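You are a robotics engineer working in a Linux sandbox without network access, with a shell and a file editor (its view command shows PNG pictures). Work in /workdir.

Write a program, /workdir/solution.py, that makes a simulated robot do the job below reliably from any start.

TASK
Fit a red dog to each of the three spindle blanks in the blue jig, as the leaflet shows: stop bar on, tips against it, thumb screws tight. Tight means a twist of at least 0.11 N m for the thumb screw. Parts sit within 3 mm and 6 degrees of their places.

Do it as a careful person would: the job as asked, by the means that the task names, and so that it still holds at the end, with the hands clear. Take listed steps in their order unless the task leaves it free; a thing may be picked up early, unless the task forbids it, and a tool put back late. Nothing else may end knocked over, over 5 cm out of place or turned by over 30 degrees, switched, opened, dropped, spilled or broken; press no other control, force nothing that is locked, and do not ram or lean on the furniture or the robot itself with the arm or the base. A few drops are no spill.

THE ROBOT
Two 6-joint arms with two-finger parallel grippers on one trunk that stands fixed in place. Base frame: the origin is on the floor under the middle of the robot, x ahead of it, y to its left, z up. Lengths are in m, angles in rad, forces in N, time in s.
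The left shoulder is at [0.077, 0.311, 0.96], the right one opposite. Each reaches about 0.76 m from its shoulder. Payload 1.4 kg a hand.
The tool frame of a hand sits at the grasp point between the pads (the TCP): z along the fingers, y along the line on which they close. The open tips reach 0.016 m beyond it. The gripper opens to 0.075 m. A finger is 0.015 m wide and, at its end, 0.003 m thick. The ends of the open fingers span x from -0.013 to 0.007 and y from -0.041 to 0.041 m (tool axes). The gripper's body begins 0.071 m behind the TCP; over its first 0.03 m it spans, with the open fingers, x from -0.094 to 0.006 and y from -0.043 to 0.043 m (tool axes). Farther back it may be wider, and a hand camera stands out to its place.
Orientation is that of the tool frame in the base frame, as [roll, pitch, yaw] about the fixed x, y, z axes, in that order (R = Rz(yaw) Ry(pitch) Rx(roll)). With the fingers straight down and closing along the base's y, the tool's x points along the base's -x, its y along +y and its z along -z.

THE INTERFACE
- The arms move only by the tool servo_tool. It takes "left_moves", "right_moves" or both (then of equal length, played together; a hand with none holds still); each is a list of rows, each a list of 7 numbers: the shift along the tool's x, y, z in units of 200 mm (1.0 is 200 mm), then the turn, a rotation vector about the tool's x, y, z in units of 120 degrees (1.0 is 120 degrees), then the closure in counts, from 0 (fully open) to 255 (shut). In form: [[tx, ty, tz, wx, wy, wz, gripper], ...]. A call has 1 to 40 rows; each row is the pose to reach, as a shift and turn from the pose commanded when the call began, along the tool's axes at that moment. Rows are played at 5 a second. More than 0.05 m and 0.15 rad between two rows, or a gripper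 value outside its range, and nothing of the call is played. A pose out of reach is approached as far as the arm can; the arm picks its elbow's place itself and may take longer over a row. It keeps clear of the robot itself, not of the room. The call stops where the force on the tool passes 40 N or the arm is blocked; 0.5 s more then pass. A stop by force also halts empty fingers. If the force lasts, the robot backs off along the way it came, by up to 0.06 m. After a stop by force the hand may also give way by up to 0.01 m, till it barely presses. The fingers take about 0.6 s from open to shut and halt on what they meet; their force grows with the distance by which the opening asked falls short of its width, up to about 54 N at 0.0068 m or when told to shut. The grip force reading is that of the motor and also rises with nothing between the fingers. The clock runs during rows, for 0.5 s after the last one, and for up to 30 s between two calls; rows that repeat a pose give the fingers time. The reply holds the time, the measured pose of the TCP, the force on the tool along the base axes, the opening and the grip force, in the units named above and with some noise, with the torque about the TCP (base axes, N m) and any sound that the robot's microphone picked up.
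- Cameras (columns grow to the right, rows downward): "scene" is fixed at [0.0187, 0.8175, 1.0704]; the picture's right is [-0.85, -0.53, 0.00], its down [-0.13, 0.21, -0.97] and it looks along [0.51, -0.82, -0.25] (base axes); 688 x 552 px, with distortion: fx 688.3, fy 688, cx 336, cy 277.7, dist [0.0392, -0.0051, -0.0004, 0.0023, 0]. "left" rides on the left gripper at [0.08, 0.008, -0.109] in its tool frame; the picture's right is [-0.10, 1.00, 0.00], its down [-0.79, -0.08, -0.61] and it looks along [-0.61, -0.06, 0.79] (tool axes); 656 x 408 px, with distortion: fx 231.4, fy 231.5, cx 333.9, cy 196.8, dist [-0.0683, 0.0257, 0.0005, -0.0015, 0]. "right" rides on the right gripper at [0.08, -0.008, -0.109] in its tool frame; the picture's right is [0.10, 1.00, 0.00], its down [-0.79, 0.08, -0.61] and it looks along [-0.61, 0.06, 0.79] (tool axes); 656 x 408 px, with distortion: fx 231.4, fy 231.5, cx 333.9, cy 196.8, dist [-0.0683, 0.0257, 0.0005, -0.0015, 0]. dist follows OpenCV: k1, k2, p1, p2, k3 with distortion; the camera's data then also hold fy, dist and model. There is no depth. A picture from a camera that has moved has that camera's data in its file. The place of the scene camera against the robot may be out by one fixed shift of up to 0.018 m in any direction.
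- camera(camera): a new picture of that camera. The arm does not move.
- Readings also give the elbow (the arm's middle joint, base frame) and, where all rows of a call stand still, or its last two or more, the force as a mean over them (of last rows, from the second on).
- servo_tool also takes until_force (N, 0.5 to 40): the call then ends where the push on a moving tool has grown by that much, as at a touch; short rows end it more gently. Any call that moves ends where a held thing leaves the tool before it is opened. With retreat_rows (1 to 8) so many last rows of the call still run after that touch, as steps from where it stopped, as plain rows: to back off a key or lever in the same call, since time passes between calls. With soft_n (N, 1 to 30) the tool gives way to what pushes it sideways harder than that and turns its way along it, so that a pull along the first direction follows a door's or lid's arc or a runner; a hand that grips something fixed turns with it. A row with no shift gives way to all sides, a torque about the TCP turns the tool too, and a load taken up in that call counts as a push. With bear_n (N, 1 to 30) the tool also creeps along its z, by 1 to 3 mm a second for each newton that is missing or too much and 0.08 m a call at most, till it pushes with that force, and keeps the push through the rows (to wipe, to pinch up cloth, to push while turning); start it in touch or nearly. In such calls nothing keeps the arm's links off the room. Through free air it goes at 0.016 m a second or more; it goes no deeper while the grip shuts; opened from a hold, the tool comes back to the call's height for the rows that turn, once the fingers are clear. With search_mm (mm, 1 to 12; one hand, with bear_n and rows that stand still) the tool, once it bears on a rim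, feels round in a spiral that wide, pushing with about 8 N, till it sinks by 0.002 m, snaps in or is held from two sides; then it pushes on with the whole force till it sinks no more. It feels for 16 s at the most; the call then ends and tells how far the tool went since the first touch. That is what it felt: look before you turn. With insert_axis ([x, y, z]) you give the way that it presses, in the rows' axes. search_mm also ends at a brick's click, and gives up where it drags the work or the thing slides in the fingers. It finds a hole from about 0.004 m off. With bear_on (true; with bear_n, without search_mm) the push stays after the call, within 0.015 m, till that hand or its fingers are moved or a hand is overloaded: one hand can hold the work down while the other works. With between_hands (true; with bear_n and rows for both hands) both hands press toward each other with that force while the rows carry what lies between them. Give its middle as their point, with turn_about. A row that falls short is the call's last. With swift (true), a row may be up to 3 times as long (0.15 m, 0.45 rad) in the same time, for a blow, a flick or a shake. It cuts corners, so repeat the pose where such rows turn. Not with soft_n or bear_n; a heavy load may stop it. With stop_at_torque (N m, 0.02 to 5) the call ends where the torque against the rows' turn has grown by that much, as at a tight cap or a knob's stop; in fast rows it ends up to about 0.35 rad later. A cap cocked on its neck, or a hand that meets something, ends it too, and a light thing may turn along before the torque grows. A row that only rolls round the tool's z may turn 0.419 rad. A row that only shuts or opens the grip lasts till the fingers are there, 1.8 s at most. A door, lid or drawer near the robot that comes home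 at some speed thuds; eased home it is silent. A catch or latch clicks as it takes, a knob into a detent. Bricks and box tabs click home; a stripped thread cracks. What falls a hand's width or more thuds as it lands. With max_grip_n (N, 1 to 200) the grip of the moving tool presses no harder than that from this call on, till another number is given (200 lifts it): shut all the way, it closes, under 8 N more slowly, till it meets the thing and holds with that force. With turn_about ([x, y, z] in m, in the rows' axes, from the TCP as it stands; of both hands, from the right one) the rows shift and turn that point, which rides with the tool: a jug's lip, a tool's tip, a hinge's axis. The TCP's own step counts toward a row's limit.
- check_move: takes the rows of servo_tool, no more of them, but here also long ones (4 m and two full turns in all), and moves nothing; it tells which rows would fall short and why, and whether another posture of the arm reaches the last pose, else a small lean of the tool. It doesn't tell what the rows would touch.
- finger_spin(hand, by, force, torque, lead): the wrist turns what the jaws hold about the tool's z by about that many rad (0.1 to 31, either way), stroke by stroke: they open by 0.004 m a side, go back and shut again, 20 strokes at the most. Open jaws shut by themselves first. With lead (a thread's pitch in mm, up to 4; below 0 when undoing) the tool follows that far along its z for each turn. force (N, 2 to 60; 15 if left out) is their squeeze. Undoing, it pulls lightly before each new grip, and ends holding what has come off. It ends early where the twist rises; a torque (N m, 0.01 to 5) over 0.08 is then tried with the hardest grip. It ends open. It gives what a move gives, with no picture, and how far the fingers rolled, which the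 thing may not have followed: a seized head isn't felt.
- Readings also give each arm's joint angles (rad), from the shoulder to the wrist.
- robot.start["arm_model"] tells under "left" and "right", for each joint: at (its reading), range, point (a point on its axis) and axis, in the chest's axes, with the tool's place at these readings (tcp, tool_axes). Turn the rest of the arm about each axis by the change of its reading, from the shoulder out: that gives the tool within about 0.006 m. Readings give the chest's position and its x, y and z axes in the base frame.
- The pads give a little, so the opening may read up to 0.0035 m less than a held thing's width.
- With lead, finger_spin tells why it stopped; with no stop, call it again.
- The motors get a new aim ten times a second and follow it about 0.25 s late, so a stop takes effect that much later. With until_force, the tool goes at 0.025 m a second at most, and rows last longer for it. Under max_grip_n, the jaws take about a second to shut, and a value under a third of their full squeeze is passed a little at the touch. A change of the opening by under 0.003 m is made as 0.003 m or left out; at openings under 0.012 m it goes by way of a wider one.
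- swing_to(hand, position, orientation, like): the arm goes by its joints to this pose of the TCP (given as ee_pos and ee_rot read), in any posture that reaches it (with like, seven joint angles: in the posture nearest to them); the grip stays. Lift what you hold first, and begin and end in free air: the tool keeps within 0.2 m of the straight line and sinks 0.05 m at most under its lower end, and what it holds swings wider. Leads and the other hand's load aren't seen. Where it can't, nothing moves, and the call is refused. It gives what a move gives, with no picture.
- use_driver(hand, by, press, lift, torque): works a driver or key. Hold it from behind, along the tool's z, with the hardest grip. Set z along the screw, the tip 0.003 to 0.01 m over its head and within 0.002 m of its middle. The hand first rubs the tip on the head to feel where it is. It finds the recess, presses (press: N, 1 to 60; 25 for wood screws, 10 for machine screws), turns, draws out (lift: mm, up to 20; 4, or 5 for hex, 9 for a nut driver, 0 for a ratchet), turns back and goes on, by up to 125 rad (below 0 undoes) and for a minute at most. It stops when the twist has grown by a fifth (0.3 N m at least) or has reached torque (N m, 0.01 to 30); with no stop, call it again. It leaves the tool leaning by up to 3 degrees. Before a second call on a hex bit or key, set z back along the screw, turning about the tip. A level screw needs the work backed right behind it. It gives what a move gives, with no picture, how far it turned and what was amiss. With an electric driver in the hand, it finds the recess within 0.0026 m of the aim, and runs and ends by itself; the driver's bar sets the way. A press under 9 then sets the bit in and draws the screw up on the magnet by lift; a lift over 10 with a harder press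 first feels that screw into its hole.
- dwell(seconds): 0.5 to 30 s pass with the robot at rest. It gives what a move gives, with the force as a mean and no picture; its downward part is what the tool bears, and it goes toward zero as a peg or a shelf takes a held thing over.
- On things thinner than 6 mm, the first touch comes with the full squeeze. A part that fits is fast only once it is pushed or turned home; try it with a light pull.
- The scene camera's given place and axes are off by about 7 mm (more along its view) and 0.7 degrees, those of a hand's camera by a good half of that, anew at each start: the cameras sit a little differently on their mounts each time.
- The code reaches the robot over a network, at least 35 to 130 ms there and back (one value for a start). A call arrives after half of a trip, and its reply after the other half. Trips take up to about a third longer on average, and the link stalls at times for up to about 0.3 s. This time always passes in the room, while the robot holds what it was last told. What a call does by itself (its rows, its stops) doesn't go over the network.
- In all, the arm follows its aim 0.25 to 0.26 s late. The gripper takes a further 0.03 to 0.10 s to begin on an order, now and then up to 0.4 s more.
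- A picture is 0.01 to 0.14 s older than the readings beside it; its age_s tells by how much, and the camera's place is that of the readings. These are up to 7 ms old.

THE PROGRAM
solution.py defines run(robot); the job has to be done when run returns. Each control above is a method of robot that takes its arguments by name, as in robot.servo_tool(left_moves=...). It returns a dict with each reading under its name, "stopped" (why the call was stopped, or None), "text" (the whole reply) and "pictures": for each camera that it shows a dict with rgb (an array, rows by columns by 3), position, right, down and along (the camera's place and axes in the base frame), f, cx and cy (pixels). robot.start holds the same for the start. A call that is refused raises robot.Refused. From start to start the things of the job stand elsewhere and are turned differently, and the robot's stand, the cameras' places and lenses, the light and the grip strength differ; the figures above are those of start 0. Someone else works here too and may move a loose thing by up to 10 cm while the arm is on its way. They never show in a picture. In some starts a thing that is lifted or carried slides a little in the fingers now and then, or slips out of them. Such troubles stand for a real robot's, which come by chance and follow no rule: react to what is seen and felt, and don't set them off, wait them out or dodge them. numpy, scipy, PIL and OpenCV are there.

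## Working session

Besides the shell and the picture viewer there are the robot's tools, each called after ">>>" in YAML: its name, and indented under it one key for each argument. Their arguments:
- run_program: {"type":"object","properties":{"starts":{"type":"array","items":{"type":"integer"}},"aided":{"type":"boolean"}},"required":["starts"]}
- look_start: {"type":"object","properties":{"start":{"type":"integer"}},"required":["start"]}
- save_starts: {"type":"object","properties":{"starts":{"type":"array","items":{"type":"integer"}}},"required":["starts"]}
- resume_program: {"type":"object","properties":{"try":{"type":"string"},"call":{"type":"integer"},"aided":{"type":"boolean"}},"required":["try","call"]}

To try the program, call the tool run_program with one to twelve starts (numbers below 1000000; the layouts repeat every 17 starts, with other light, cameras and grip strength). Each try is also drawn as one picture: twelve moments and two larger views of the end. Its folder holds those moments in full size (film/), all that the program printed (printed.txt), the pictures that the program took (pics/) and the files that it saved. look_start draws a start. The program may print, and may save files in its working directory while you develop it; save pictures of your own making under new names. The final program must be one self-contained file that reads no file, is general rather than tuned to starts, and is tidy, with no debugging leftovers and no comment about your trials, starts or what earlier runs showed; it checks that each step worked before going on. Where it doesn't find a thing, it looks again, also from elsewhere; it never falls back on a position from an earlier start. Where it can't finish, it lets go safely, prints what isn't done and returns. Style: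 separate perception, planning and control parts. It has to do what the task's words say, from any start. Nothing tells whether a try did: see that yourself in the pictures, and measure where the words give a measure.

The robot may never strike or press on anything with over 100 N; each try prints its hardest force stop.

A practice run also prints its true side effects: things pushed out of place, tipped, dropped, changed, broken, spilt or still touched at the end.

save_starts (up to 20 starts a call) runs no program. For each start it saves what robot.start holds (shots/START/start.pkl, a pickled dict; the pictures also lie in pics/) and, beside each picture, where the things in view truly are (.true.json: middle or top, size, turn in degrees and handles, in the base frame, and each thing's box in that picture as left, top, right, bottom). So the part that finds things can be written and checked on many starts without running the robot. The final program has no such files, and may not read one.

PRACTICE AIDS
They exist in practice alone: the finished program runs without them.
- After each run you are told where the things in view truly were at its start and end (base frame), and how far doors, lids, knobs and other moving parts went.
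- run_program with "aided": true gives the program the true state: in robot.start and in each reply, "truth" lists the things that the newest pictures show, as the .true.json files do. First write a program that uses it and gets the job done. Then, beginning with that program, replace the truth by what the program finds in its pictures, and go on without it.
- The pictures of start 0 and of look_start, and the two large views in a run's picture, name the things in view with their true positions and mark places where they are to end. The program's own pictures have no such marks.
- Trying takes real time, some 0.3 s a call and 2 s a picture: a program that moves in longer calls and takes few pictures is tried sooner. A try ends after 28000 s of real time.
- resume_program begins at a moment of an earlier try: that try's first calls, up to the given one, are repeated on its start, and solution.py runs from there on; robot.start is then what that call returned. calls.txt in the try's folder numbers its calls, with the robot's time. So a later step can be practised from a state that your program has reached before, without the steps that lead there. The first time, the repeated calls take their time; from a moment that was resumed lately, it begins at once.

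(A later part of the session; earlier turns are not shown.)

```bash
cd /workdir && cat src/30_vision.py src/35_calibration.py
```

```text
# ======================================================================================
# Perception: pictures and outlines
# ======================================================================================

def stiffness(turns, shifts):
    """The weight matrix of a belief in a pose, from its standard deviations."""
    return np.diag(1 / np.r_[np.broadcast_to(turns, 3), np.broadcast_to(shifts, 3)] ** 2)


FREE = stiffness(20 * DEG, 15 * MM)
FIXED = stiffness(0.001 * DEG, 0.001 * MM)
EDGE_NOISE = 1.0  # in pixels
SECTORS = 8  # edge directions that are told apart
UNTOLD = 0.375  # the trace of a colour where a picture cannot tell, between 0 and 1


def disc(radius):
    return cv2.getStructuringElement(cv2.MORPH_ELLIPSE, (2 * radius + 1,) * 2)


def white_balance(picture):
    """Gains that undo a hand camera's colour cast, by the grey gripper at the picture's foot."""
    red, _, blue = np.asarray(picture['rgb'])[-80:, 270:400].mean((0, 1))
    return np.float32((1.05 * blue / red) ** (0.43 * (X - Z)))


def colour_mask(image, name):
    """The pixels that have a named colour, whatever their brightness."""
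    red, green, blue = np.moveaxis(cv2.GaussianBlur(image, (0, 0), 0.7) + 2, -1, 0)
    top = np.maximum(np.maximum(red, green), blue)
    low = np.minimum(np.minimum(red, green), blue)
    yellow = (np.minimum(red, green) - blue > 0.45 * top) & (red > 0.95 * green) & (top > 25)
    scarlet = (red > 1.75 * green) & (red > 1.75 * blue) & (top > 25)
    grey = top - low < 0.25 * top
    return {'yellow': yellow, 'red': scarlet,
            'blue': (blue > 1.45 * red) & (blue > 1.12 * green) & (top > 25),
            'wood': (red > 1.08 * green) & (red > 1.3 * blue) & (top > 25) & ~yellow & ~scarlet,
            'white': grey & (top > 70), 'steel': (top - low < 0.18 * top) & (top > 45)}[name]


class Shot:
    """One picture of a hand camera, with the belief in where that camera was."""

    def __init__(self, picture, balance, side, readings, gap, bystanders):
        self.side, self.readings, self.gap, self.bystanders = side, readings, gap, bystanders
        self.rgb, self.balance = np.asarray(picture['rgb'], np.uint8), balance
        self.lens = np.array([[picture['f'], 0, picture['cx']],
                              [0, picture.get('fy', picture['f']), picture['cy']], [0, 0, 1.0]])
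        self.distortion = np.array(picture.get('dist', np.zeros(5)), float)
        self.pose, self.weight = np.eye(4), FIXED
        self.covered = np.zeros(self.rgb.shape[:2], bool)

    @property
    def eye(self):
        return self.pose[:3, 3]

    @functools.lru_cache(3)
    def image(self):
        return self.rgb * self.balance

    @functools.lru_cache(60)
    def colour(self, name):
        return colour_mask(self.image(), name)

    def pixels(self, points, pose=None):
        """Pixels of base frame points; far outside the picture for those behind the lens."""
        pose = self.pose if pose is None else pose
        local = (points - pose[:3, 3]) @ pose[:3, :3]
        depth = np.maximum(local[..., 2], 1e-3)
        x, y = np.clip(local[..., 0] / depth, -2.5, 2.5), np.clip(local[..., 1] / depth, -2.5, 2.5)
        k1, k2, p1, p2, k3 = self.distortion
        r2 = x * x + y * y
        gain = 1 + r2 * (k1 + r2 * (k2 + r2 * k3))
        bent = np.stack([x * gain + 2 * p1 * x * y + p2 * (r2 + 2 * x * x),
                         y * gain + p1 * (r2 + 2 * y * y) + 2 * p2 * x * y], -1)
        pixels = bent * np.diag(self.lens)[:2] + self.lens[:2, 2]
        return np.where(local[..., 2:] > 0.015, pixels, -1e4)

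    def ray(self, pixel):
        """The direction in which a pixel looks, in the base frame."""
        flat = cv2.undistortPoints(np.array([[pixel]], float), self.lens, self.distortion).ravel()
        return unit(self.pose[:3, :3] @ np.r_[flat, 1])

    def cells(self, pixels):
        """Row and column of each pixel, and whether it is in the open part of the picture."""
        height, width = self.covered.shape
        column = np.clip(np.rint(pixels[..., 0]), 0, width - 1).astype(int)
        row = np.clip(np.rint(pixels[..., 1]), 0, height - 1).astype(int)
        inside = (column > 2) & (column < width - 3) & (row > 2) & (row < height - 3)
        return row, column, inside & ~self.covered[row, column]

    def silhouette(self, things, swell, colours=None):
        """The pixels that some things, or their solids of some colours, take up; swollen a bit."""
        mask = np.zeros(self.covered.shape, np.uint8)
        for thing in things:
            points, owners = SKINS[thing.kind]
            for owner, colour in enumerate(thing.shape.colours):
                if colours is None or colour in colours:
                    pixels = self.pixels(carry(thing.pose, points[owners == owner]))
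                    pixels = pixels[np.abs(pixels).max(1) < 900].round().astype(np.int32)
                    if len(pixels) > 2:
                        cv2.fillConvexPoly(mask, cv2.convexHull(pixels), 1)
        return cv2.dilate(mask, disc(swell)) > 0

    def traces(self, colour, scenery):
        """1 where a colour shows that the scenery does not explain, 0 where it does not show."""
        shown = self.colour(colour).astype(np.uint8)
        explained = self.silhouette(scenery, 4, [colour]) | self.silhouette(scenery, 12, ['white'])
        if colour == 'steel':
            shown = cv2.dilate(shown, disc(1))
            explained |= cv2.erode(self.silhouette([WORKTOP], 0).astype(np.uint8), disc(8)) == 0
            jigs = [thing for thing in scenery if thing.kind == 'jig']
            explained |= self.silhouette(jigs, 4, [None])
        untold = self.covered | self.silhouette(self.bystanders, 4) | explained & (shown > 0)
        return np.where(untold, np.float32(UNTOLD), shown)

    def sample(self, values, points):
        """A map's values where some points appear."""
        row, column, inside = self.cells(self.pixels(points))
        return np.where(inside, values[row, column], UNTOLD)

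    @functools.lru_cache(9)
    def edge_maps(self, slack):
        """For each sector of directions: is there an edge that way within some pixels?"""
        smooth = cv2.GaussianBlur(self.image(), (0, 0), 0.8)
        du, dv = cv2.Sobel(smooth, -1, 1, 0) / 8, cv2.Sobel(smooth, -1, 0, 1) / 8
        slopes = [norm(du * np.float32(np.cos(a)) + dv * np.float32(np.sin(a)), axis=2)
                  for a in np.arange(SECTORS) * np.pi / SECTORS]
        maps = []
        for k, slope in enumerate(slopes):
            sharp = np.maximum(slope - slopes[k - SECTORS // 2] - 0.5, 0)
            near = cv2.dilate(sharp / (sharp + 4), disc(slack))
            maps.append((255 * cv2.GaussianBlur(near, (0, 0), 0.5 + slack / 2)).astype(np.uint8))
        return np.array(maps)

    def find_edges(self, pixels, normals, reach, shiny, knurled):
        """The offset along each normal to the likeliest edge, and that edge's clarity.

        shiny is 1 or -1 where a steel rod lies that way along the normal. Its highlights pass
        for edges, so only hue counts in a wide search and wherever it gets brighter inward.
        On a knurled flank the grooves do, so changes of shade count for little.
        """
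        steps = np.arange(-reach - 1.5, reach + 1.51, 0.5)
        tangents = normals @ [[0, -1], [1, 0]]
        profile = 0
        for aside in (-1, 0, 1):
            spots = (pixels + aside * tangents)[:, None] + steps[:, None] * normals[:, None]
            profile = profile + cv2.remap(self.image(), spots.astype(np.float32), None,
                                          cv2.INTER_CUBIC, borderMode=cv2.BORDER_REPLICATE) / 3
        change = profile[:, 3:] - profile[:, :-3]
        brighter = change.mean(2, keepdims=True)
        glare = brighter * shiny[:, None, None] > 0 if reach < 3 else shiny.any()
        change = np.where(glare, 1.8 * change - 1.75 * brighter, change)
        hue = unit(profile[knurled, 3:] + profile[knurled, :-3])
        shading = hue * np.sum(change[knurled] * hue, axis=2, keepdims=True)
        change[knurled] = 1.8 * change[knurled] - 1.75 * shading
        slope = norm(change, axis=2) / 1.5
        middles = (steps[4:-1] + steps[1:-4]) / 2
        before, here, after = slope[:, :-2], slope[:, 1:-1], slope[:, 2:]
        offsets = middles + 0.25 * (before - after) / np.minimum(before - 2 * here + after, -1e-6)
        merit = ((here >= before) & (here > after) & (here > 2)) * here / (here + 12)
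        merit = merit * np.exp(-0.5 * (middles / (0.8 * reach)) ** 2)
        best = np.arange(len(pixels)), merit.argmax(1)
        found = merit[best] > 0
        return np.where(found, offsets[best], 0), found * here[best] ** 2 / (here[best] ** 2 + 64)


def unhidden(eye, points, things, owner=None):
    """Which points, of an owner or of none, can be seen from an eye past some things."""
    seen = np.ones(len(points), bool)
    for thing in ([owner] if owner else []) + things:
        rays = points[seen] - eye
        to_middle = thing.middle - eye
        along = np.clip(rays @ to_middle / (np.sum(rays ** 2, axis=1) + 1e-12), 0, 1)
        if (norm(along[:, None] * rays - to_middle, axis=1) < thing.shape.size).any():
            back = inv(thing.pose)
            swell = 0.7 * MM if 'finger' in thing.kind and thing is not owner else -0.15 * MM
            seen[seen] = ~thing.shape.hides(carry(back, eye), carry(back, points[seen]), swell)
    return seen


def outline(shot, view, thing, blockers, crop=True):
    """A thing's visible edge points from a camera pose, with their pixels, normals and numbers."""
    eye = view[:3, 3]
    points = carry(thing.pose, thing.shape.edge_points(carry(inv(thing.pose), eye)))
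    pixels = shot.pixels(points, view)
    chosen = np.nonzero(shot.cells(pixels)[2] if crop else pixels[:, 0] > -1e3)[0]
    chosen = chosen[unhidden(eye, points[chosen], blockers, thing)]
    ahead = points[chosen] + 1e-4 * thing.shape.directions[chosen] @ thing.pose[:3, :3].T
    normals = unit(shot.pixels(ahead, view) - pixels[chosen]) @ [[0, 1], [-1, 0]]
    return points[chosen], pixels[chosen], normals, chosen


def uncrowded(pixels, normals, strokes):
    """Which edge points have no other edge running close beside them."""
    clear = np.ones(len(pixels), bool)
    if len(pixels):
        pairs = cKDTree(pixels).query_pairs(4.0, output_type='ndarray')
        a, b = np.r_[pairs, pairs[:, ::-1]].T
        step = pixels[b] - pixels[a]
        beside = np.abs(np.sum(step * normals[a], axis=1))
        parallel = np.abs(np.sum(normals[a] * normals[b], axis=1)) > 0.8
        clear[a[(strokes[a] != strokes[b]) & parallel & (beside > 0.3) & (beside < 2.2)
                & (np.sum(step ** 2, axis=1) - beside ** 2 < 4)]] = False
    return clear


@dataclass
class Fit:
    """Poses and weights of the shots and then the things, and how well each thing matched."""
    poses: list
    weights: list
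    match: np.ndarray
    support: np.ndarray


def edge_evidence(shot, view, thing, blockers, reach):
    """Compares a thing's outline from a camera pose with the edges within a reach (pixels).

    Gives, for each visible edge point, how twists of camera and thing move it across its edge,
    the offset to the edge that was found, and that edge's clarity; None if too few are visible.
    """
    points, pixels, normals, chosen = outline(shot, view, thing, blockers)
    if reach < 3:
        kept = uncrowded(pixels, normals, thing.shape.numbers[chosen])
        points, pixels, normals, chosen = points[kept], pixels[kept], normals[kept], chosen[kept]
    if len(points) < 3:
        return None
    shiny = -np.sign(thing.shape.radii[chosen]) * (thing.kind == 'blank')
    knurled = (np.abs(thing.shape.radii[chosen]) > 0.01) & (thing.kind == 'screw')
    slope = np.stack([np.sum((shot.pixels(points + 1e-5 * axis, view) - pixels) * normals, axis=1)
                      / 1e-5 for axis in (X, Y, Z)], 1)
    effect = np.c_[-np.cross(points - view[:3, 3], slope), -slope,
                   np.cross(points - thing.pose[:3, 3], slope), slope]
    return effect, *shot.find_edges(pixels, normals, reach, shiny, knurled)


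def align(shots, things, weights, scenery=(), reaches=(5, 3, 2, 2), shot_weights=None):
    """Moves cameras and things until the things' outlines lie on the edges in the pictures.

    The weights hold them back at their present poses. The scenery only blocks the view.
    There is one round for each of the reaches, within which edges are looked for.
    """
    beliefs = [body.pose for body in list(shots) + list(things)]
    poses = list(beliefs)
    size = 6 * len(poses)
    prior = np.zeros((size, size))
    for k, weight in enumerate(list(shot_weights or [s.weight for s in shots]) + list(weights)):
        prior[6 * k:6 * k + 6, 6 * k:6 * k + 6] = weight
    for reach in reaches:
        placed = [thing.at(pose) for thing, pose in zip(things, poses[len(shots):])]
        blocks = []
        for (s, shot), (t, thing) in itertools.product(enumerate(shots), enumerate(placed)):
            blockers = placed[:t] + placed[t + 1:] + list(scenery) + shot.bystanders
            evidence = edge_evidence(shot, poses[s], thing, blockers, reach)
            if evidence:
                first = 6 * (len(shots) + t)
                blocks.append((t, np.r_[6 * s:6 * s + 6, first:first + 6], *evidence))
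        pull = prior @ np.concatenate([twist_between(*pair) for pair in zip(poses, beliefs)])
        step = np.zeros(size)
        for width in reach / np.array([1, 2, 3, 4]):
            total, push = prior.copy(), pull.copy()
            for _, columns, effect, offsets, clarity in blocks:
                trust = clarity / (1 + ((offsets - effect @ step[columns]) / width) ** 2) ** 2
                weighted = effect.T * trust / EDGE_NOISE ** 2
                total[np.ix_(columns, columns)] += weighted @ effect
                push[columns] += weighted @ offsets
            step = np.linalg.solve(total, push)
        poses = [nudge(pose, twist) for pose, twist in zip(poses, step.reshape(-1, 6))]
    hits, support = np.zeros(len(things)), np.zeros(len(things))
    for t, columns, effect, offsets, clarity in blocks:
        hits[t] += np.sum((np.abs(offsets - effect @ step[columns]) < 0.8) & (clarity > 0.1))
        support[t] += len(offsets)
    spread = inv(total)
    return Fit(poses, [inv(spread[k:k + 6, k:k + 6]) for k in range(0, size, 6)],
               hits / np.maximum(support, 1), support)


def painted_points(shot, thing, blockers):
    """Visible points of a thing's coloured faces, by colour."""
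    points, owners = SKINS[thing.kind]
    points = carry(thing.pose, points)
    colours = np.array(thing.shape.colours)[owners]
    seen = unhidden(shot.eye, points, blockers, thing)
    return {name: points[seen & (colours == name)] for name in set(thing.shape.colours) - {None}}


def colour_match(shots, thing, scenery):
    """For each of a thing's colours, the share of its visible surface that has that colour."""
    counts = {}
    for shot in shots:
        for name, points in painted_points(shot, thing, scenery + shot.bystanders).items():
            row, column, inside = shot.cells(shot.pixels(points))
            near = cv2.dilate(shot.colour(name).astype(np.uint8), np.ones((3, 3)))
            hits = near[row, column][inside].sum()
            counts[name] = counts.get(name, 0) + np.array([hits, inside.sum()])
    return {name: (hits + 1) / (count + 3) for name, (hits, count) in counts.items()}


def rate_guesses(shots, thing, offsets, scenery, slack):
    """How well a thing matches the pictures when it is shifted by each of some offsets."""
    edge_sum, edge_count, colour_sum, colour_count = np.zeros((4, len(offsets)))
    for shot in shots:
        blockers = scenery + shot.bystanders
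        points, _, normals, _ = outline(shot, shot.pose, thing, blockers, crop=False)
        thin = slice(None, None, len(points) // 150 + 1)
        sector = np.rint(heading(normals[thin]) / np.pi * SECTORS).astype(int) % SECTORS
        row, column, inside = shot.cells(shot.pixels(points[thin] + offsets[:, None]))
        edge_sum += np.sum(shot.edge_maps(slack)[sector, row, column] * inside, axis=1) / 255
        edge_count += inside.sum(1)
        for name, points in painted_points(shot, thing, blockers).items():
            thin = slice(None, None, len(points) // 80 + 1)
            row, column, inside = shot.cells(shot.pixels(points[thin] + offsets[:, None]))
            colour_sum += np.sum(shot.colour(name)[row, column] & inside, axis=1)
            colour_count += inside.sum(1)
    return edge_sum / (edge_count + 15) + 0.6 * colour_sum / (colour_count + 8)
# ======================================================================================
# Perception: where the hands and their cameras truly are
# ======================================================================================

def picture_pose(picture):
    """The camera pose that the motors' readings give."""
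    axes = np.array([picture['right'], picture['down'], picture['along']], float).T
    pose = shift(picture['position'])
    pose[:3, :3] = Rotation.from_matrix(axes).as_matrix()
    return pose


def read_pose(reply, side):
    """The tool pose that the motors' readings give."""
    pose = shift(reply[side + '_ee_pos'])
    pose[:3, :3] = Rotation.from_euler('xyz', reply[side + '_ee_rot']).as_matrix()
    return pose


# How well a camera's pose is known by the readings, before and after the calibration.
ROUGH_CAMERA = stiffness(3 * DEG, 12 * MM)
CAMERA_SCATTER = stiffness(0.3 * DEG, 1.2 * MM)

# The joints give under the arm's weight (rad per N m, beyond the usual torques), and the trunk
# may stand askew (roll, pitch, rise). The spreads tell how far the calibration may move these.
USUAL_TORQUES = np.array([0, 9, 5, 0, 0, 0])
USUAL_SAG = np.array([0, 1, 0.3, 7, 7, 1]) / 1000
SAG_SPREAD = np.array([0.1, 1, 2, 6, 10, 10]) / 1000
TRUNK_SPREAD = np.array([0.5 * DEG, 0.8 * DEG, 3 * MM])


class Calibration:
    """How one arm's true joints differ from its readings, and the true seat of its camera."""

    def __init__(self, side, given_mount):
        self.side, self.given_mount = side, given_mount
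        self.ideal = self.chain = Chain(side)
        self.mount = self.finger_mount = given_mount
        self.mount_weight = stiffness(0.5 * DEG, 6 * MM)
        self.sag, self.sightings = USUAL_SAG, []

    def errors(self, joints):
        """What has to be added to the readings in a posture, or in many."""
        return self.chain.offsets + self.sag * (self.ideal.weight_torques(joints) - USUAL_TORQUES)

    def place(self, shot):
        """Sets a shot's camera pose by the arm's readings, and marks what the hand covers."""
        tool = self.chain.tool(shot.readings + self.errors(shot.readings))
        shot.pose = tool @ self.mount
        shot.weight = CAMERA_SCATTER if len(self.sightings) > 2 else ROUGH_CAMERA
        shot.covered = shot.silhouette(
            hand_things(shot.pose @ inv(self.finger_mount), shot.gap)[:3], 2)

    def fit_mount(self, shots):
        """Finds the camera's seat from the edges of the fingers; tells how well they matched."""
        best = None
        for offset in grid((-5, 0, 5), (-5, 0, 5), (-8, 0, 8)) * MM:
            mount, weight, match = self.given_mount @ shift(offset), self.mount_weight, 0
            for shot in shots:
                shot.pose, shot.covered = mount, np.zeros_like(shot.covered)
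                fingers = hand_things(np.eye(4), shot.gap)[:2]
                fit = align([shot], fingers, [FIXED] * 2, shot_weights=[weight])
                mount, weight, match = fit.poses[0], fit.weights[0], match + fit.match.mean()
            if best is None or match > best[0]:
                best = match, mount, weight
        match, self.finger_mount, self.mount_weight = best
        self.mount = self.finger_mount
        return match / len(shots)


@dataclass
class Sighting:
    """A thing that lies on the table as a camera saw it, and the weight of that view."""
    readings: np.ndarray
    mark: Thing
    seen: np.ndarray
    weight: np.ndarray


def root(*weights):
    """What scales a twist to standard deviations, under several independent errors."""
    return np.linalg.cholesky(inv(sum(inv(weight) for weight in weights))).T


def calibrate(calibrations):
    """Fits trunk, sag, joint offsets, camera seats and the sighted things to all sightings."""
    marks = list({id(s.mark): s.mark for c in calibrations for s in c.sightings}.values())
    starts = [mark.pose for mark in marks]
    roots = [np.array([root(s.weight, CAMERA_SCATTER) for s in c.sightings]) for c in calibrations]
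    seats = [inv(root(c.mount_weight, stiffness(0.1 * DEG, 0.3 * MM))) for c in calibrations]

    def adopt(values):
        """Sets all unknowns from their values, which count in standard deviations."""
        trunk, sag, arms, places = np.split(values, [3, 9, 33])
        roll, pitch, rise = trunk * TRUNK_SPREAD
        for c, own, seat in zip(calibrations, arms.reshape(2, 12), seats):
            c.chain = Chain(c.side, shift(rise * Z) @ turn([roll, pitch, 0]), own[:6] * 2.5 * DEG)
            c.sag = USUAL_SAG + sag * SAG_SPREAD
            c.mount = nudge(c.finger_mount, seat @ own[6:])
        for mark, start, (yaw, x, y) in zip(marks, starts, 0.1 * places.reshape(-1, 3)):
            mark.pose = nudge(start, np.r_[0, 0, yaw, x, y, 0])

    def residuals(values):
        """The values themselves, and how far each camera then is from where it saw itself."""
        adopt(values)
        rows = [values]
        for c, own_roots in zip(calibrations, roots):
            if c.sightings:
                readings = np.array([s.readings for s in c.sightings])
                views = c.chain.tool(readings + c.errors(readings)) @ c.mount
                seen = np.array([s.mark.pose @ inv(s.seen) for s in c.sightings])
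                rows.append((own_roots @ twist_between(seen, views)[..., None]).ravel())
        return np.concatenate(rows)

    values = np.zeros(33 + 3 * len(marks))
    for k in range(10):
        misfit = residuals(values)
        if k % 4 == 0:
            nearby = values + 1e-4 * np.eye(len(values))
            slopes = (np.array([residuals(each) for each in nearby]) - misfit) / 1e-4
        trust = 1 / np.hypot(1, misfit / 2 * (k > 1))
        values = values - np.linalg.solve(slopes * trust @ slopes.T, slopes * trust @ misfit)
    adopt(values)
```

```bash
cd /workdir && cat src/40_scene.py
```

```text
# ======================================================================================
# Perception: the things on the table
# ======================================================================================

@dataclass(eq=False)
class Kind:
    """What to expect of a kind of thing.

    The attitudes are the ways in which it usually lies, and the period is the turn after which
    it looks the same. It shows at least an area of its colour, and a fit of it has a least
    quality and a least support, which is a number of edge points.
    """
    count: int
    colour: str
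    attitudes: tuple = (np.eye(4),)
    period: float = 360 * DEG
    area: float = 0.0
    least: float = 0.45
    support: int = 50


@dataclass
class Measure:
    """A part's pose by some pictures, with the quality and the support of that fit."""
    kind: Kind
    pose: np.ndarray
    quality: float
    support: float

    @property
    def merit(self):
        """The quality, marked down where few edge points bear it out."""
        return self.quality * self.support / (self.support + 0.6 * self.kind.support)

    @property
    def convincing(self):
        return (self.quality >= self.kind.least and self.support >= self.kind.support
                and in_work_area(self.pose[:3, 3]))


FITTINGS = {'jig': Kind(1, 'blue', area=0.004), 'leaflet': Kind(1, 'white', area=0.01),
            'dog board': Kind(1, 'wood', area=0.006), 'blank board': Kind(1, 'wood', area=0.006)}
PARTS = {'bar': Kind(1, 'yellow', (np.eye(4), turn(Y, 90 * DEG)), 180 * DEG, 4e-4, 0.68),
         'dog': Kind(3, 'red', (np.eye(4), turn(Y, 90 * DEG), turn(X, DOG_ON_EDGE)),
                     360 * DEG, 8e-5, 0.52),
         'screw': Kind(3, 'yellow', tuple(turn(Y, np.array([0, 45, 70, 93, 180]) * DEG)),
                       360 * DEG, 8e-5),
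         'blank': Kind(3, 'steel', (turn(Y, 90 * DEG),), 360 * DEG, 3e-4, 0.54, 175)}
BOARDS, LONG, ROUND = ('dog board', 'blank board'), ('bar', 'blank'), ('blank', 'screw')
CLEAR = 0.78  # the quality of a fit that leaves no doubt
SETTLED = stiffness(np.array([0.02, 0.02, 0.3]) * DEG, np.array([1, 1, 0.02]) * MM)
STRAYING_CAMERA = stiffness(0.6 * DEG, 3 * MM)
ON_TABLE = stiffness(np.array([0.02, 0.02, 10]) * DEG, np.array([15, 15, 0.02]) * MM)


def on_level(shot, pixel, height):
    """Where a pixel's ray comes down to a height."""
    ray = shot.ray(pixel)
    return shot.eye + ray * (height - shot.eye[2]) / min(ray[2], -1e-3)


def in_work_area(point):
    return bool(np.all((point > WORKTOP.shape.low)[:2] & (point < WORKTOP.shape.high)[:2]))


def best_few(guesses, count, distance, angle):
    """The best rated of (rating, pose) pairs, leaving out those that are nearly alike."""
    kept = []
    for _, pose in sorted(guesses, key=lambda guess: -guess[0]):
        twists = [twist_between(pose, other) for other in kept]
        if all(norm(t[:3]) > angle or norm(t[3:]) > distance for t in twists):
            kept.append(pose)
            if len(kept) == count:
                break
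    return kept


def try_poses(shots, kind, poses, offsets, scenery, slack):
    """Rates each pose at the best of some offsets."""
    guesses = []
    for pose in poses:
        ratings = rate_guesses(shots, Thing(kind, pose), offsets, scenery, slack)
        guesses.append((ratings.max(), shift(offsets[ratings.argmax()]) @ pose))
    return guesses


def slid(offsets, thing, slides):
    """Each of some offsets with each of some slides along a thing's length."""
    return (slides[:, None, None] * thing.lengthwise + offsets).reshape(-1, 3)


def likeliest(fits, expected):
    """The best of some fits of a part; one that lies off the expected pose has to match better."""
    def merit(fit):
        jump = twist_between(expected, fit.poses[-1])
        doubt = min(15 * norm(jump[3:]) + 0.4 * norm(jump[:3]), 0.16)
        return fit.match[0] * fit.support[0] / (fit.support[0] + 6) - doubt

    return max(fits, key=merit)


def blank_pose(jig, slot, short):
    """The pose of a blank whose tip is some mm short of the bar."""
    middle = np.array([slot, PIN_Y - 8 - BLANK_LENGTH / 2 - short, BLANK_HEIGHT]) * MM
    return jig.pose @ shift(middle) @ turn(X, 90 * DEG)


def free_notches(things, jigs=()):
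    """Poses of blanks in the notches of their board, and of some jigs, where none is known."""
    places = [board.pose @ shift(np.array([0, y, RACK_HEIGHT]) * MM) @ turn(Y, 90 * DEG)
              for board in things if board.kind == 'blank board' for y in RACK_Y]
    places += [blank_pose(jig, slot, 20) for jig in jigs for slot in SLOT_X]
    taken = [thing.middle for thing in things if thing.kind == 'blank']
    return [place for place in places if all(norm(spot - place[:3, 3]) > 0.03 for spot in taken)]


class Scene:
    """All that is known to be on the table; a held part is not among it."""

    def __init__(self):
        self.things = []

    def all(self, *kinds):
        return [thing for thing in self.things if thing.kind in kinds]

    def one(self, kind):
        return next(iter(self.all(kind)), None)

    def loose(self, kind):
        return [part for part in self.all(kind) if not part.seated]

    def others(self, *things):
        return [thing for thing in self.things if thing not in things]

    def blobs(self, shot, kind, height):
        """Area and middle pixel of the patches of a kind's colour that nothing known explains."""
        mask = (shot.traces(kind.colour, self.things) == 1).astype(np.uint8)
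        mask = cv2.morphologyEx(mask, cv2.MORPH_CLOSE, np.ones((3, 3)))
        _, _, boxes, middles = cv2.connectedComponentsWithStats(mask)
        found = []
        for count, pixel in zip(boxes[1:, cv2.CC_STAT_AREA], middles[1:]):
            if count > 25:
                point = on_level(shot, pixel, height)
                depth = (point - shot.eye) @ shot.pose[:3, 2]
                area = count * (depth / shot.lens[0, 0]) ** 2
                near = kind in FITTINGS.values() or norm(point - shot.eye) < 0.48
                if near and in_work_area(point) and area > kind.area:
                    found.append((count, pixel))
        return found

    def close_in(self, shot, name, pose, scenery):
        """Fits the jig or a board to one picture, from within a centimetre.

        Gives the quality of the fit, the pose on the table and the pose as the camera sees it.
        """
        near = np.arange(-12, 13, 2) * MM
        _, pose = max(try_poses([shot], name, pose @ turn(Z, np.arange(-6, 7, 2) * DEG),
                                grid(near, near, [0]), scenery, 2), key=lambda guess: guess[0])
        fit = align([shot], [Thing(name, pose)], [ON_TABLE], scenery, (8, 6, 4, 3, 2, 2),
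                    [10 * ROUGH_CAMERA])
        enough = fit.support[0] / (fit.support[0] + 0.05 * len(SHAPES[name].points))
        seen = inv(fit.poses[0]) @ fit.poses[1]
        colours = colour_match([shot], Thing(name, shot.pose @ seen), scenery)
        return fit.match[0] * enough * min(1.0, 0.5 + min(colours.values())), pose, seen

    def find_fittings(self, names, shot):
        """Looks for the jig, or for the boards, in each near patch of their colour."""
        if all(self.one(name) for name in names):
            return
        height, wide = TABLE_TOP + 0.02, np.arange(-90, 91, 9) * MM
        for _, pixel in sorted(self.blobs(shot, FITTINGS[names[0]], height),
                               key=lambda blob: -blob[0])[:3]:
            anchor = np.r_[on_level(shot, pixel, height)[:2], TABLE_TOP]
            if all(self.one(name) for name in names) or norm(anchor - shot.eye) > 0.5:
                continue
            rated = []
            for name in names:
                looks = 'full ' + name if name in BOARDS else name
                poses = (shift(anchor) @ turn(Z, np.arange(0, 360, 8) * DEG)
                         @ shift(-SHAPES[name].middle * [1, 1, 0]))
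                coarse = try_poses([shot], looks, poses, grid(wide, wide, [0]), self.things, 5)
                poses = best_few(coarse, 5, 1.0, 20 * DEG)
                rated += [(*self.close_in(shot, looks, pose, self.things)[:2], name)
                          for pose in poses + [pose @ turn(Z, np.pi) for pose in poses[:2]]]
            rated.sort(key=lambda entry: -entry[0])
            quality, pose, name = rated[0]
            runner_up = max(rival for rival, other, kind in rated
                            if kind != name or other[:3, 0] @ pose[:3, 0] < 0.9)
            self.note('fitting', name, quality, [(round(runner_up,2),)])
            if quality > max(0.62, runner_up + 0.06) and not self.one(name):
                self.things.append(Thing(name, pose))

    def find_leaflet(self, shots):
        """Looks for the white sheet that stands behind the work."""
        behind = grid((0.75, 0.85), np.arange(-0.4, 0.41, 0.1), TABLE_TOP + np.array([0, 0.1, 0.2]))
        views = sorted(shots, key=lambda shot: -shot.cells(shot.pixels(behind))[2].sum())[:9]
        poses = shift([0.75, 0, TABLE_TOP]) @ turn(Z, np.arange(-35, 36, 5) * DEG)
        offsets = grid(np.arange(-150, 151, 8), np.arange(-400, 401, 12), [0]) * MM
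        guesses = try_poses(views, 'leaflet', poses, offsets, self.things, 5)
        fits = [align(views, [Thing('leaflet', pose)], [ON_TABLE], self.things, (12, 9, 7, 5, 4, 3))
                for pose in best_few(guesses, 4, 0.03, 2 * DEG)]
        fit = max(fits, key=lambda fit: fit.match[0])
        self.note('leaflet', fit.match, fit.support, len(views))
        if fit.match[0] > 0.55:
            self.things.append(Thing('leaflet', fit.poses[-1]))

    def sight(self, shot, fitting, spread):
        """A fitting's pose as one picture shows it, for the calibration; None if unclear."""
        scenery = self.others(fitting)
        wide = np.linspace(-spread, spread, 2 * round(spread / 0.006) + 1)
        poses = fitting.pose @ turn(Z, np.array([-5, 0, 5]) * DEG)
        guesses = try_poses([shot], fitting.kind, poses, grid(wide, wide, [0]), scenery, 4)
        quality, _, seen = max((self.close_in(shot, fitting.kind, pose, scenery)
                                for pose in best_few(guesses, 2, 0.012, 1)), key=lambda e: e[0])
        self.note('sight', shot.side, fitting.kind, round(quality, 2))
        if quality < 0.58:
            return None
        fit = align([shot], [fitting.at(shot.pose @ seen)], [FIXED], (), (3, 2), [ROUGH_CAMERA])
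        seen = inv(fit.poses[0]) @ shot.pose @ seen
        return Sighting(shot.readings, fitting, seen, fit.weights[0])

    def register(self, shots):
        """Corrects the camera poses by the jig and the boards; a missing board is sought anew."""
        marks = self.all('jig', *BOARDS)
        fit = align(shots, marks, [FIXED if m.kind == 'jig' else SETTLED for m in marks],
                    self.others(*marks))
        gone = [mark for mark, match, support in zip(marks, fit.match, fit.support)
                if mark.kind != 'jig' and match < 0.35 and support > 0.4 * len(mark.shape.points)]
        if gone:
            self.things = self.others(*gone)
        else:
            for shot, pose, weight in zip(shots, fit.poses, fit.weights):
                shot.pose, shot.weight = pose, weight
            for mark, pose, match in zip(marks, fit.poses[len(shots):], fit.match):
                if mark.kind in BOARDS and match > 0.6:
                    mark.pose = pose
        for shot in shots:
            self.find_fittings(BOARDS, shot)

    def measure(self, shots, part, weight=FREE, reaches=(5, 3, 2, 2)):
        """Fits a part, and rates the fit by its edges, its colour and how the part would rest."""
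        scenery, colour = self.others(part), PARTS[part.kind].colour
        fit = align(shots, [part], [weight], scenery, reaches)
        part = part.at(fit.poses[-1])
        traces = np.full(10, UNTOLD)
        for shot in shots:
            points = painted_points(shot, part, scenery + shot.bystanders)[colour]
            near = cv2.dilate(shot.traces(colour, scenery), np.ones((3, 3)))
            traces = np.r_[traces, shot.sample(near, points)]
        share = np.average(traces, weights=np.where(traces == UNTOLD, 0.25, 1))
        quality = fit.match[0] * min(1.0, share / 0.75)
        skin, in_hole = skin_of([part]), part.kind not in LONG and part.pose[2, 2] > 0.9
        sunk = -distances(skin, [FURNITURE] + ([] if in_hole else self.all(*FITTINGS)), 0.0).min()
        afloat = distances(skin, scenery + [FURNITURE], 0.02).min()
        quality *= np.interp(max(sunk, afloat / 2) / MM, (2.5, 7), (1, 0.6))
        return Measure(PARTS[part.kind], part.pose, quality, fit.support[0])

    def shows(self, shot, part):
        """Whether enough of a part is in view to track it."""
        return len(outline(shot, shot.pose, part, self.others(part))[0]) > 50

    def locate(self, shot, scenery=()):
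        """Corrects a camera's pose by the jig, what is seated on it and the boards."""
        seated = [part for part in self.all('bar', 'dog', 'blank') if part.seated]
        marks = self.all('jig', *BOARDS) + seated
        scenery, start = self.others(*marks) + list(scenery), shot.pose
        weights = [SETTLED if mark.kind in BOARDS else FIXED for mark in marks]

        def fit_from(pose):
            shot.pose = pose
            fit = align([shot], marks, weights, scenery, (6, 4, 3, 2, 2), [STRAYING_CAMERA])
            jump = norm((fit.poses[0] - start)[:3, 3])
            return fit.match @ fit.support / (fit.support.sum() + 25) - 10 * jump, fit

        fits = [fit_from(start)]
        if fits[0][0] < 0.7 and fits[0][1].support.sum() > 80:
            offsets = grid(*[np.arange(-10, 11, 2) * MM] * 3)
            ratings = sum(rate_guesses([shot], mark, offsets, self.others(mark), 2)
                          for mark in marks[:3])
            fits += map(fit_from, best_few(zip(ratings, shift(-offsets) @ start), 3, 0.005, 1))
        match, fit = max(fits, key=lambda entry: entry[0])
        self.note('locate', shot.side, [m for m, _ in fits], fit.support, twist_between(start, fit.poses[0]))
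        if match > 0.5:
            shot.pose, shot.weight = fit.poses[0], fit.weights[0]
        else:
            shot.pose, shot.weight = start, STRAYING_CAMERA

    def track(self, shots, part, weight, others=()):
        """Fits a part from where it is expected, or from other poses; tells whether it is seen."""
        scenery = self.others(part)
        fits = [align(shots, [part], [weight], scenery, (3, 3, 2, 2))]
        if fits[0].match[0] < 0.85:
            near = np.arange(-6, 7, 1.5) * MM
            slides = [-48, -36, -24, -12, 12, 24, 36, 48] if part.kind in LONG else []
            poses = [part.pose, *others, *shift(np.outer(slides, part.lengthwise) * MM) @ part.pose]
            guesses = try_poses(shots, part.kind, poses, grid(near, near, near), scenery, 1)
            fits += [align(shots, [part.at(pose)], [weight], scenery, (3, 3, 2, 2))
                     for pose in best_few(guesses, 4, 0.002, 3 * DEG)]
        fit = likeliest(fits, part.pose)
        self.note('track', part.kind, [(f.match[0].round(2), f.support[0]) for f in fits], twist_between(part.pose, fit.poses[-1]))
        if fit.match[0] < 0.5 or fit.support[0] < 20:
            return False
        part.pose = fit.poses[-1]
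        for shot, pose in zip(shots, fit.poses):
            shot.pose = pose
        return True

    def gauge_along(self, shots, part, pose, slides):
        """Moves a part to the likeliest of some slides along a pose's z, and gives that slide."""
        for shot in shots:
            self.locate(shot)
        offsets = np.outer(slides, pose[:3, 2])
        slide = slides[rate_guesses(shots, part.at(pose), offsets, self.others(part), 1).argmax()]
        part.pose = pose @ shift(slide * Z)
        return slide

    def spot(self, shot, pixel, shots, colour):
        """The point on a pixel's ray that has a colour in all pictures that show it."""
        points = np.array([on_level(shot, pixel, TABLE_TOP + h) for h in np.arange(4, 110, 2) * MM])
        free = np.min([t.shape.distances(carry(inv(t.pose), points), 0.05)
                       for t in self.all(*FITTINGS) + [FURNITURE]], axis=0)
        votes = np.where(unhidden(shot.eye, points, self.all(*FITTINGS)) & (free > 2 * MM), 0, -9.0)
        votes -= np.abs(free - 11 * MM) / 0.05
        for other in shots:
            row, column, inside = other.cells(other.pixels(points))
            density = cv2.GaussianBlur(other.colour(colour).astype(np.float32), (0, 0), 4)
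            seen = inside & unhidden(other.eye, points, self.all(*FITTINGS))
            votes += np.where(seen, density[row, column], 0.3)
        return points[votes.argmax()]

    def resting_guesses(self, name, anchor, shots):
        """Poses near a point in the attitudes in which a kind of part usually lies."""
        kind, guesses = PARTS[name], []
        near, wide = np.arange(-4, 5, 2) * MM, np.arange(-8, 9, 2) * MM
        yaw_step, travel, slack = (6 * DEG, 48, 3) if name in LONG else (15 * DEG, 12, 1)
        slides = np.arange(-travel, travel + 1, 4) * MM
        for attitude in kind.attitudes:
            upright_screw = name == 'screw' and abs(attitude[2, 2]) > 0.99
            yaws = [0.0] if upright_screw else np.arange(0, kind.period, yaw_step)
            for pose in shift(anchor) @ turn(Z, yaws) @ attitude:
                offsets = (grid(wide, wide, wide[1:-1]) if name == 'screw'
                           else slid(grid(near, near, near[::2]), Thing(name, pose), slides))
                guesses += try_poses(shots, name, [pose], offsets, self.things, slack)
        return best_few(guesses, 5, 0.01, 25 * DEG)

    def tumbled_guesses(self, name, anchor, shots):
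        """Poses of any attitude near a point, bred to cover a part's traces in all pictures."""
        random, shape, colour = np.random.default_rng(0), SHAPES[name], PARTS[name].colour
        points, owners = SKINS[name]
        points = random.choice(points[np.array(shape.colours)[owners] == colour], 32)
        maps = [cv2.GaussianBlur(shot.traces(colour, self.things), (0, 0), 1) for shot in shots]

        def cover(spots):
            above = spots[..., 2] > TABLE_TOP - 3 * MM
            return above * sum(shot.sample(traces, spots) for shot, traces in zip(shots, maps))

        def fittest(broods, count):
            ratings = np.array([cover(carry_all(brood, points)).mean(1) for brood in broods])
            best = np.arange(len(broods))[:, None], np.argsort(-ratings)[:, :count]
            return ratings[best].ravel(), broods[best].reshape(-1, 4, 4)

        extent = np.minimum(shape.size + 0.01, (1, 1, 0.05))
        seeds = anchor + random.uniform(-1, 1, (100000, 3)) * extent
        seeds = seeds[np.argsort(-cover(seeds))[:3000]]
        seeds = seeds[np.argsort(distances(seeds, self.things, 0.0) < -MM, kind='stable')[:400]]
        spins = Rotation.from_quat(random.normal(size=(40000, 4))).as_rotvec().reshape(10, 4000, 3)
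        ratings, poses = fittest(shift(random.choice(seeds, (10, 4000))) @ turn(spins)
                                 @ shift(-random.choice(points, (10, 4000))), 12)
        strides = np.clip((shape.high - shape.low) / 0.03, 1, 3)
        for spread in np.array([6, 5, 4, 3, 2, 1.5, 1]) * MM:
            sizes = np.linspace(0, spread, 50)[:, None]
            steps, spins = random.normal(size=(2, len(poses), 50, 3)) * sizes
            broods = poses[:, None] @ shift(steps * strides) @ turn(spins / shape.size)
            ratings, poses = fittest(broods, 1)
        if name in ROUND:
            axes, middles = poses[:, :3, 2], poses[:, :3, 3]
            poses = shift(middles) @ turn(Z, heading(axes)) @ turn(Y, angle_between(axes, Z))
        return best_few(zip(ratings, poses), 12, 0.008, 20 * DEG)

    def varied_guesses(self, name, pose, shots):
        """The likeliest poses among some that are a little turned from a pose, or end for end."""
        near = np.array([-2, 0, 2]) * MM
        steps = np.array([-1, 0, 1]) * min(0.005 / SHAPES[name].size, 14 * DEG)
        turns = turn(grid(steps, steps, [0] if name in ROUND else steps * 2))
        if name == 'blank':
            turns = np.r_[turns, turn(X, [np.pi])]
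        slides = np.arange(-12, 13, 3) * MM if name in LONG else np.zeros(1)
        offsets = slid(grid(near, near, near), Thing(name, pose), slides)
        guesses = try_poses(shots, name, pose @ turns, offsets, self.things, 1)
        return best_few(guesses, 4, 0.002, 2 * DEG)

    def best_fit(self, name, poses, shots, rivals=()):
        """The best of the fits that start from some poses, and of some rival fits."""
        fits = [self.measure(shots, Thing(name, pose), reaches=(7, 5, 3, 2, 2)) for pose in poses]
        return max([*rivals, *fits], key=lambda fit: fit.merit)

    def recognise(self, name, anchor, shots, expected=()):
        """The best fit of a part near a point; ever wider guesses are tried while it is unclear."""
        fit = self.best_fit(name, [*expected, *self.resting_guesses(name, anchor, shots)], shots)
        if fit.quality < CLEAR and name != 'screw':
            fit = self.best_fit(name, self.tumbled_guesses(name, anchor, shots), shots, [fit])
        for _ in range(3):
            if 0.3 < fit.quality < CLEAR:
                last = fit
                fit = self.best_fit(name, self.varied_guesses(name, fit.pose, shots), shots, [fit])
                if fit.merit < last.merit + 0.01:
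                    break
        return fit

    def adopt(self, name, fit):
        """Takes a part in if its fit is good enough, and gives it."""
        self.note('adopt', name, fit.quality, fit.support, pstr(fit.pose))
        if not fit.convincing:
            return None
        self.things.append(Thing(name, fit.pose))
        return self.things[-1]

    def find_parts(self, name, shots, wanted):
        """Looks for parts of a kind until the scene has the wanted number."""
        kind, tried = PARTS[name], []
        for _ in range(6):
            if len(self.all(name)) >= wanted:
                return
            blobs = sorted(((count, shot, pixel) for shot in shots
                            for count, pixel in self.blobs(shot, kind, TABLE_TOP + 0.02)),
                           key=lambda blob: -blob[0])
            anchors = (self.spot(shot, pixel, shots, kind.colour) for _, shot, pixel in blobs)
            anchor = next((a for a in anchors if all(norm(a - b) > 0.012 for b in tried)), None)
            if anchor is None:
                return
            tried.append(anchor)
            self.adopt(name, self.recognise(name, anchor, self.best_views(anchor, shots)))

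    def best_views(self, point, shots, count=3):
        """The nearest shots that show a point."""
        showing = [shot for shot in shots if shot.cells(shot.pixels(point))[2]
                   and unhidden(shot.eye, point[None] + 5 * MM * Z, self.all(*FITTINGS))[0]]
        return sorted(showing or shots, key=lambda shot: norm(shot.eye - point))[:count]

    def find_racked_blanks(self, shots, wanted):
        """Looks for blanks, either way round, in the notches of their board and of the jig."""
        for place in free_notches(self.things, self.all('jig')):
            if len(self.all('blank')) < wanted:
                views = self.best_views(place[:3, 3], shots)
                slides = np.arange(-30, 31, 2)[:, None] * MM * place[:3, 2]
                guesses = try_poses(views, 'blank', [place, place @ turn(X, np.pi)], slides,
                                    self.things, 1)
                self.adopt('blank', self.best_fit('blank', [pose for _, pose in guesses], views))

    def update(self, shots, wanted):
        """Brings the scene up to date with new pictures; wanted tells the parts not in a hand."""
        self.register(shots)
        for part in self.all(*PARTS):
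            views = [shot for shot in shots if norm(shot.eye - part.middle) < 0.32]
            if views and not part.seated:
                fit = self.measure(views, part)
                if fit.support > 80 and fit.quality < 0.35:
                    self.things.remove(part)
                elif fit.support > 80 and fit.quality > 0.5 and len(views) > 1:
                    part.pose = fit.pose
        self.find_racked_blanks(shots, wanted['blank'])
        for name in PARTS:
            self.find_parts(name, shots, wanted[name])
```

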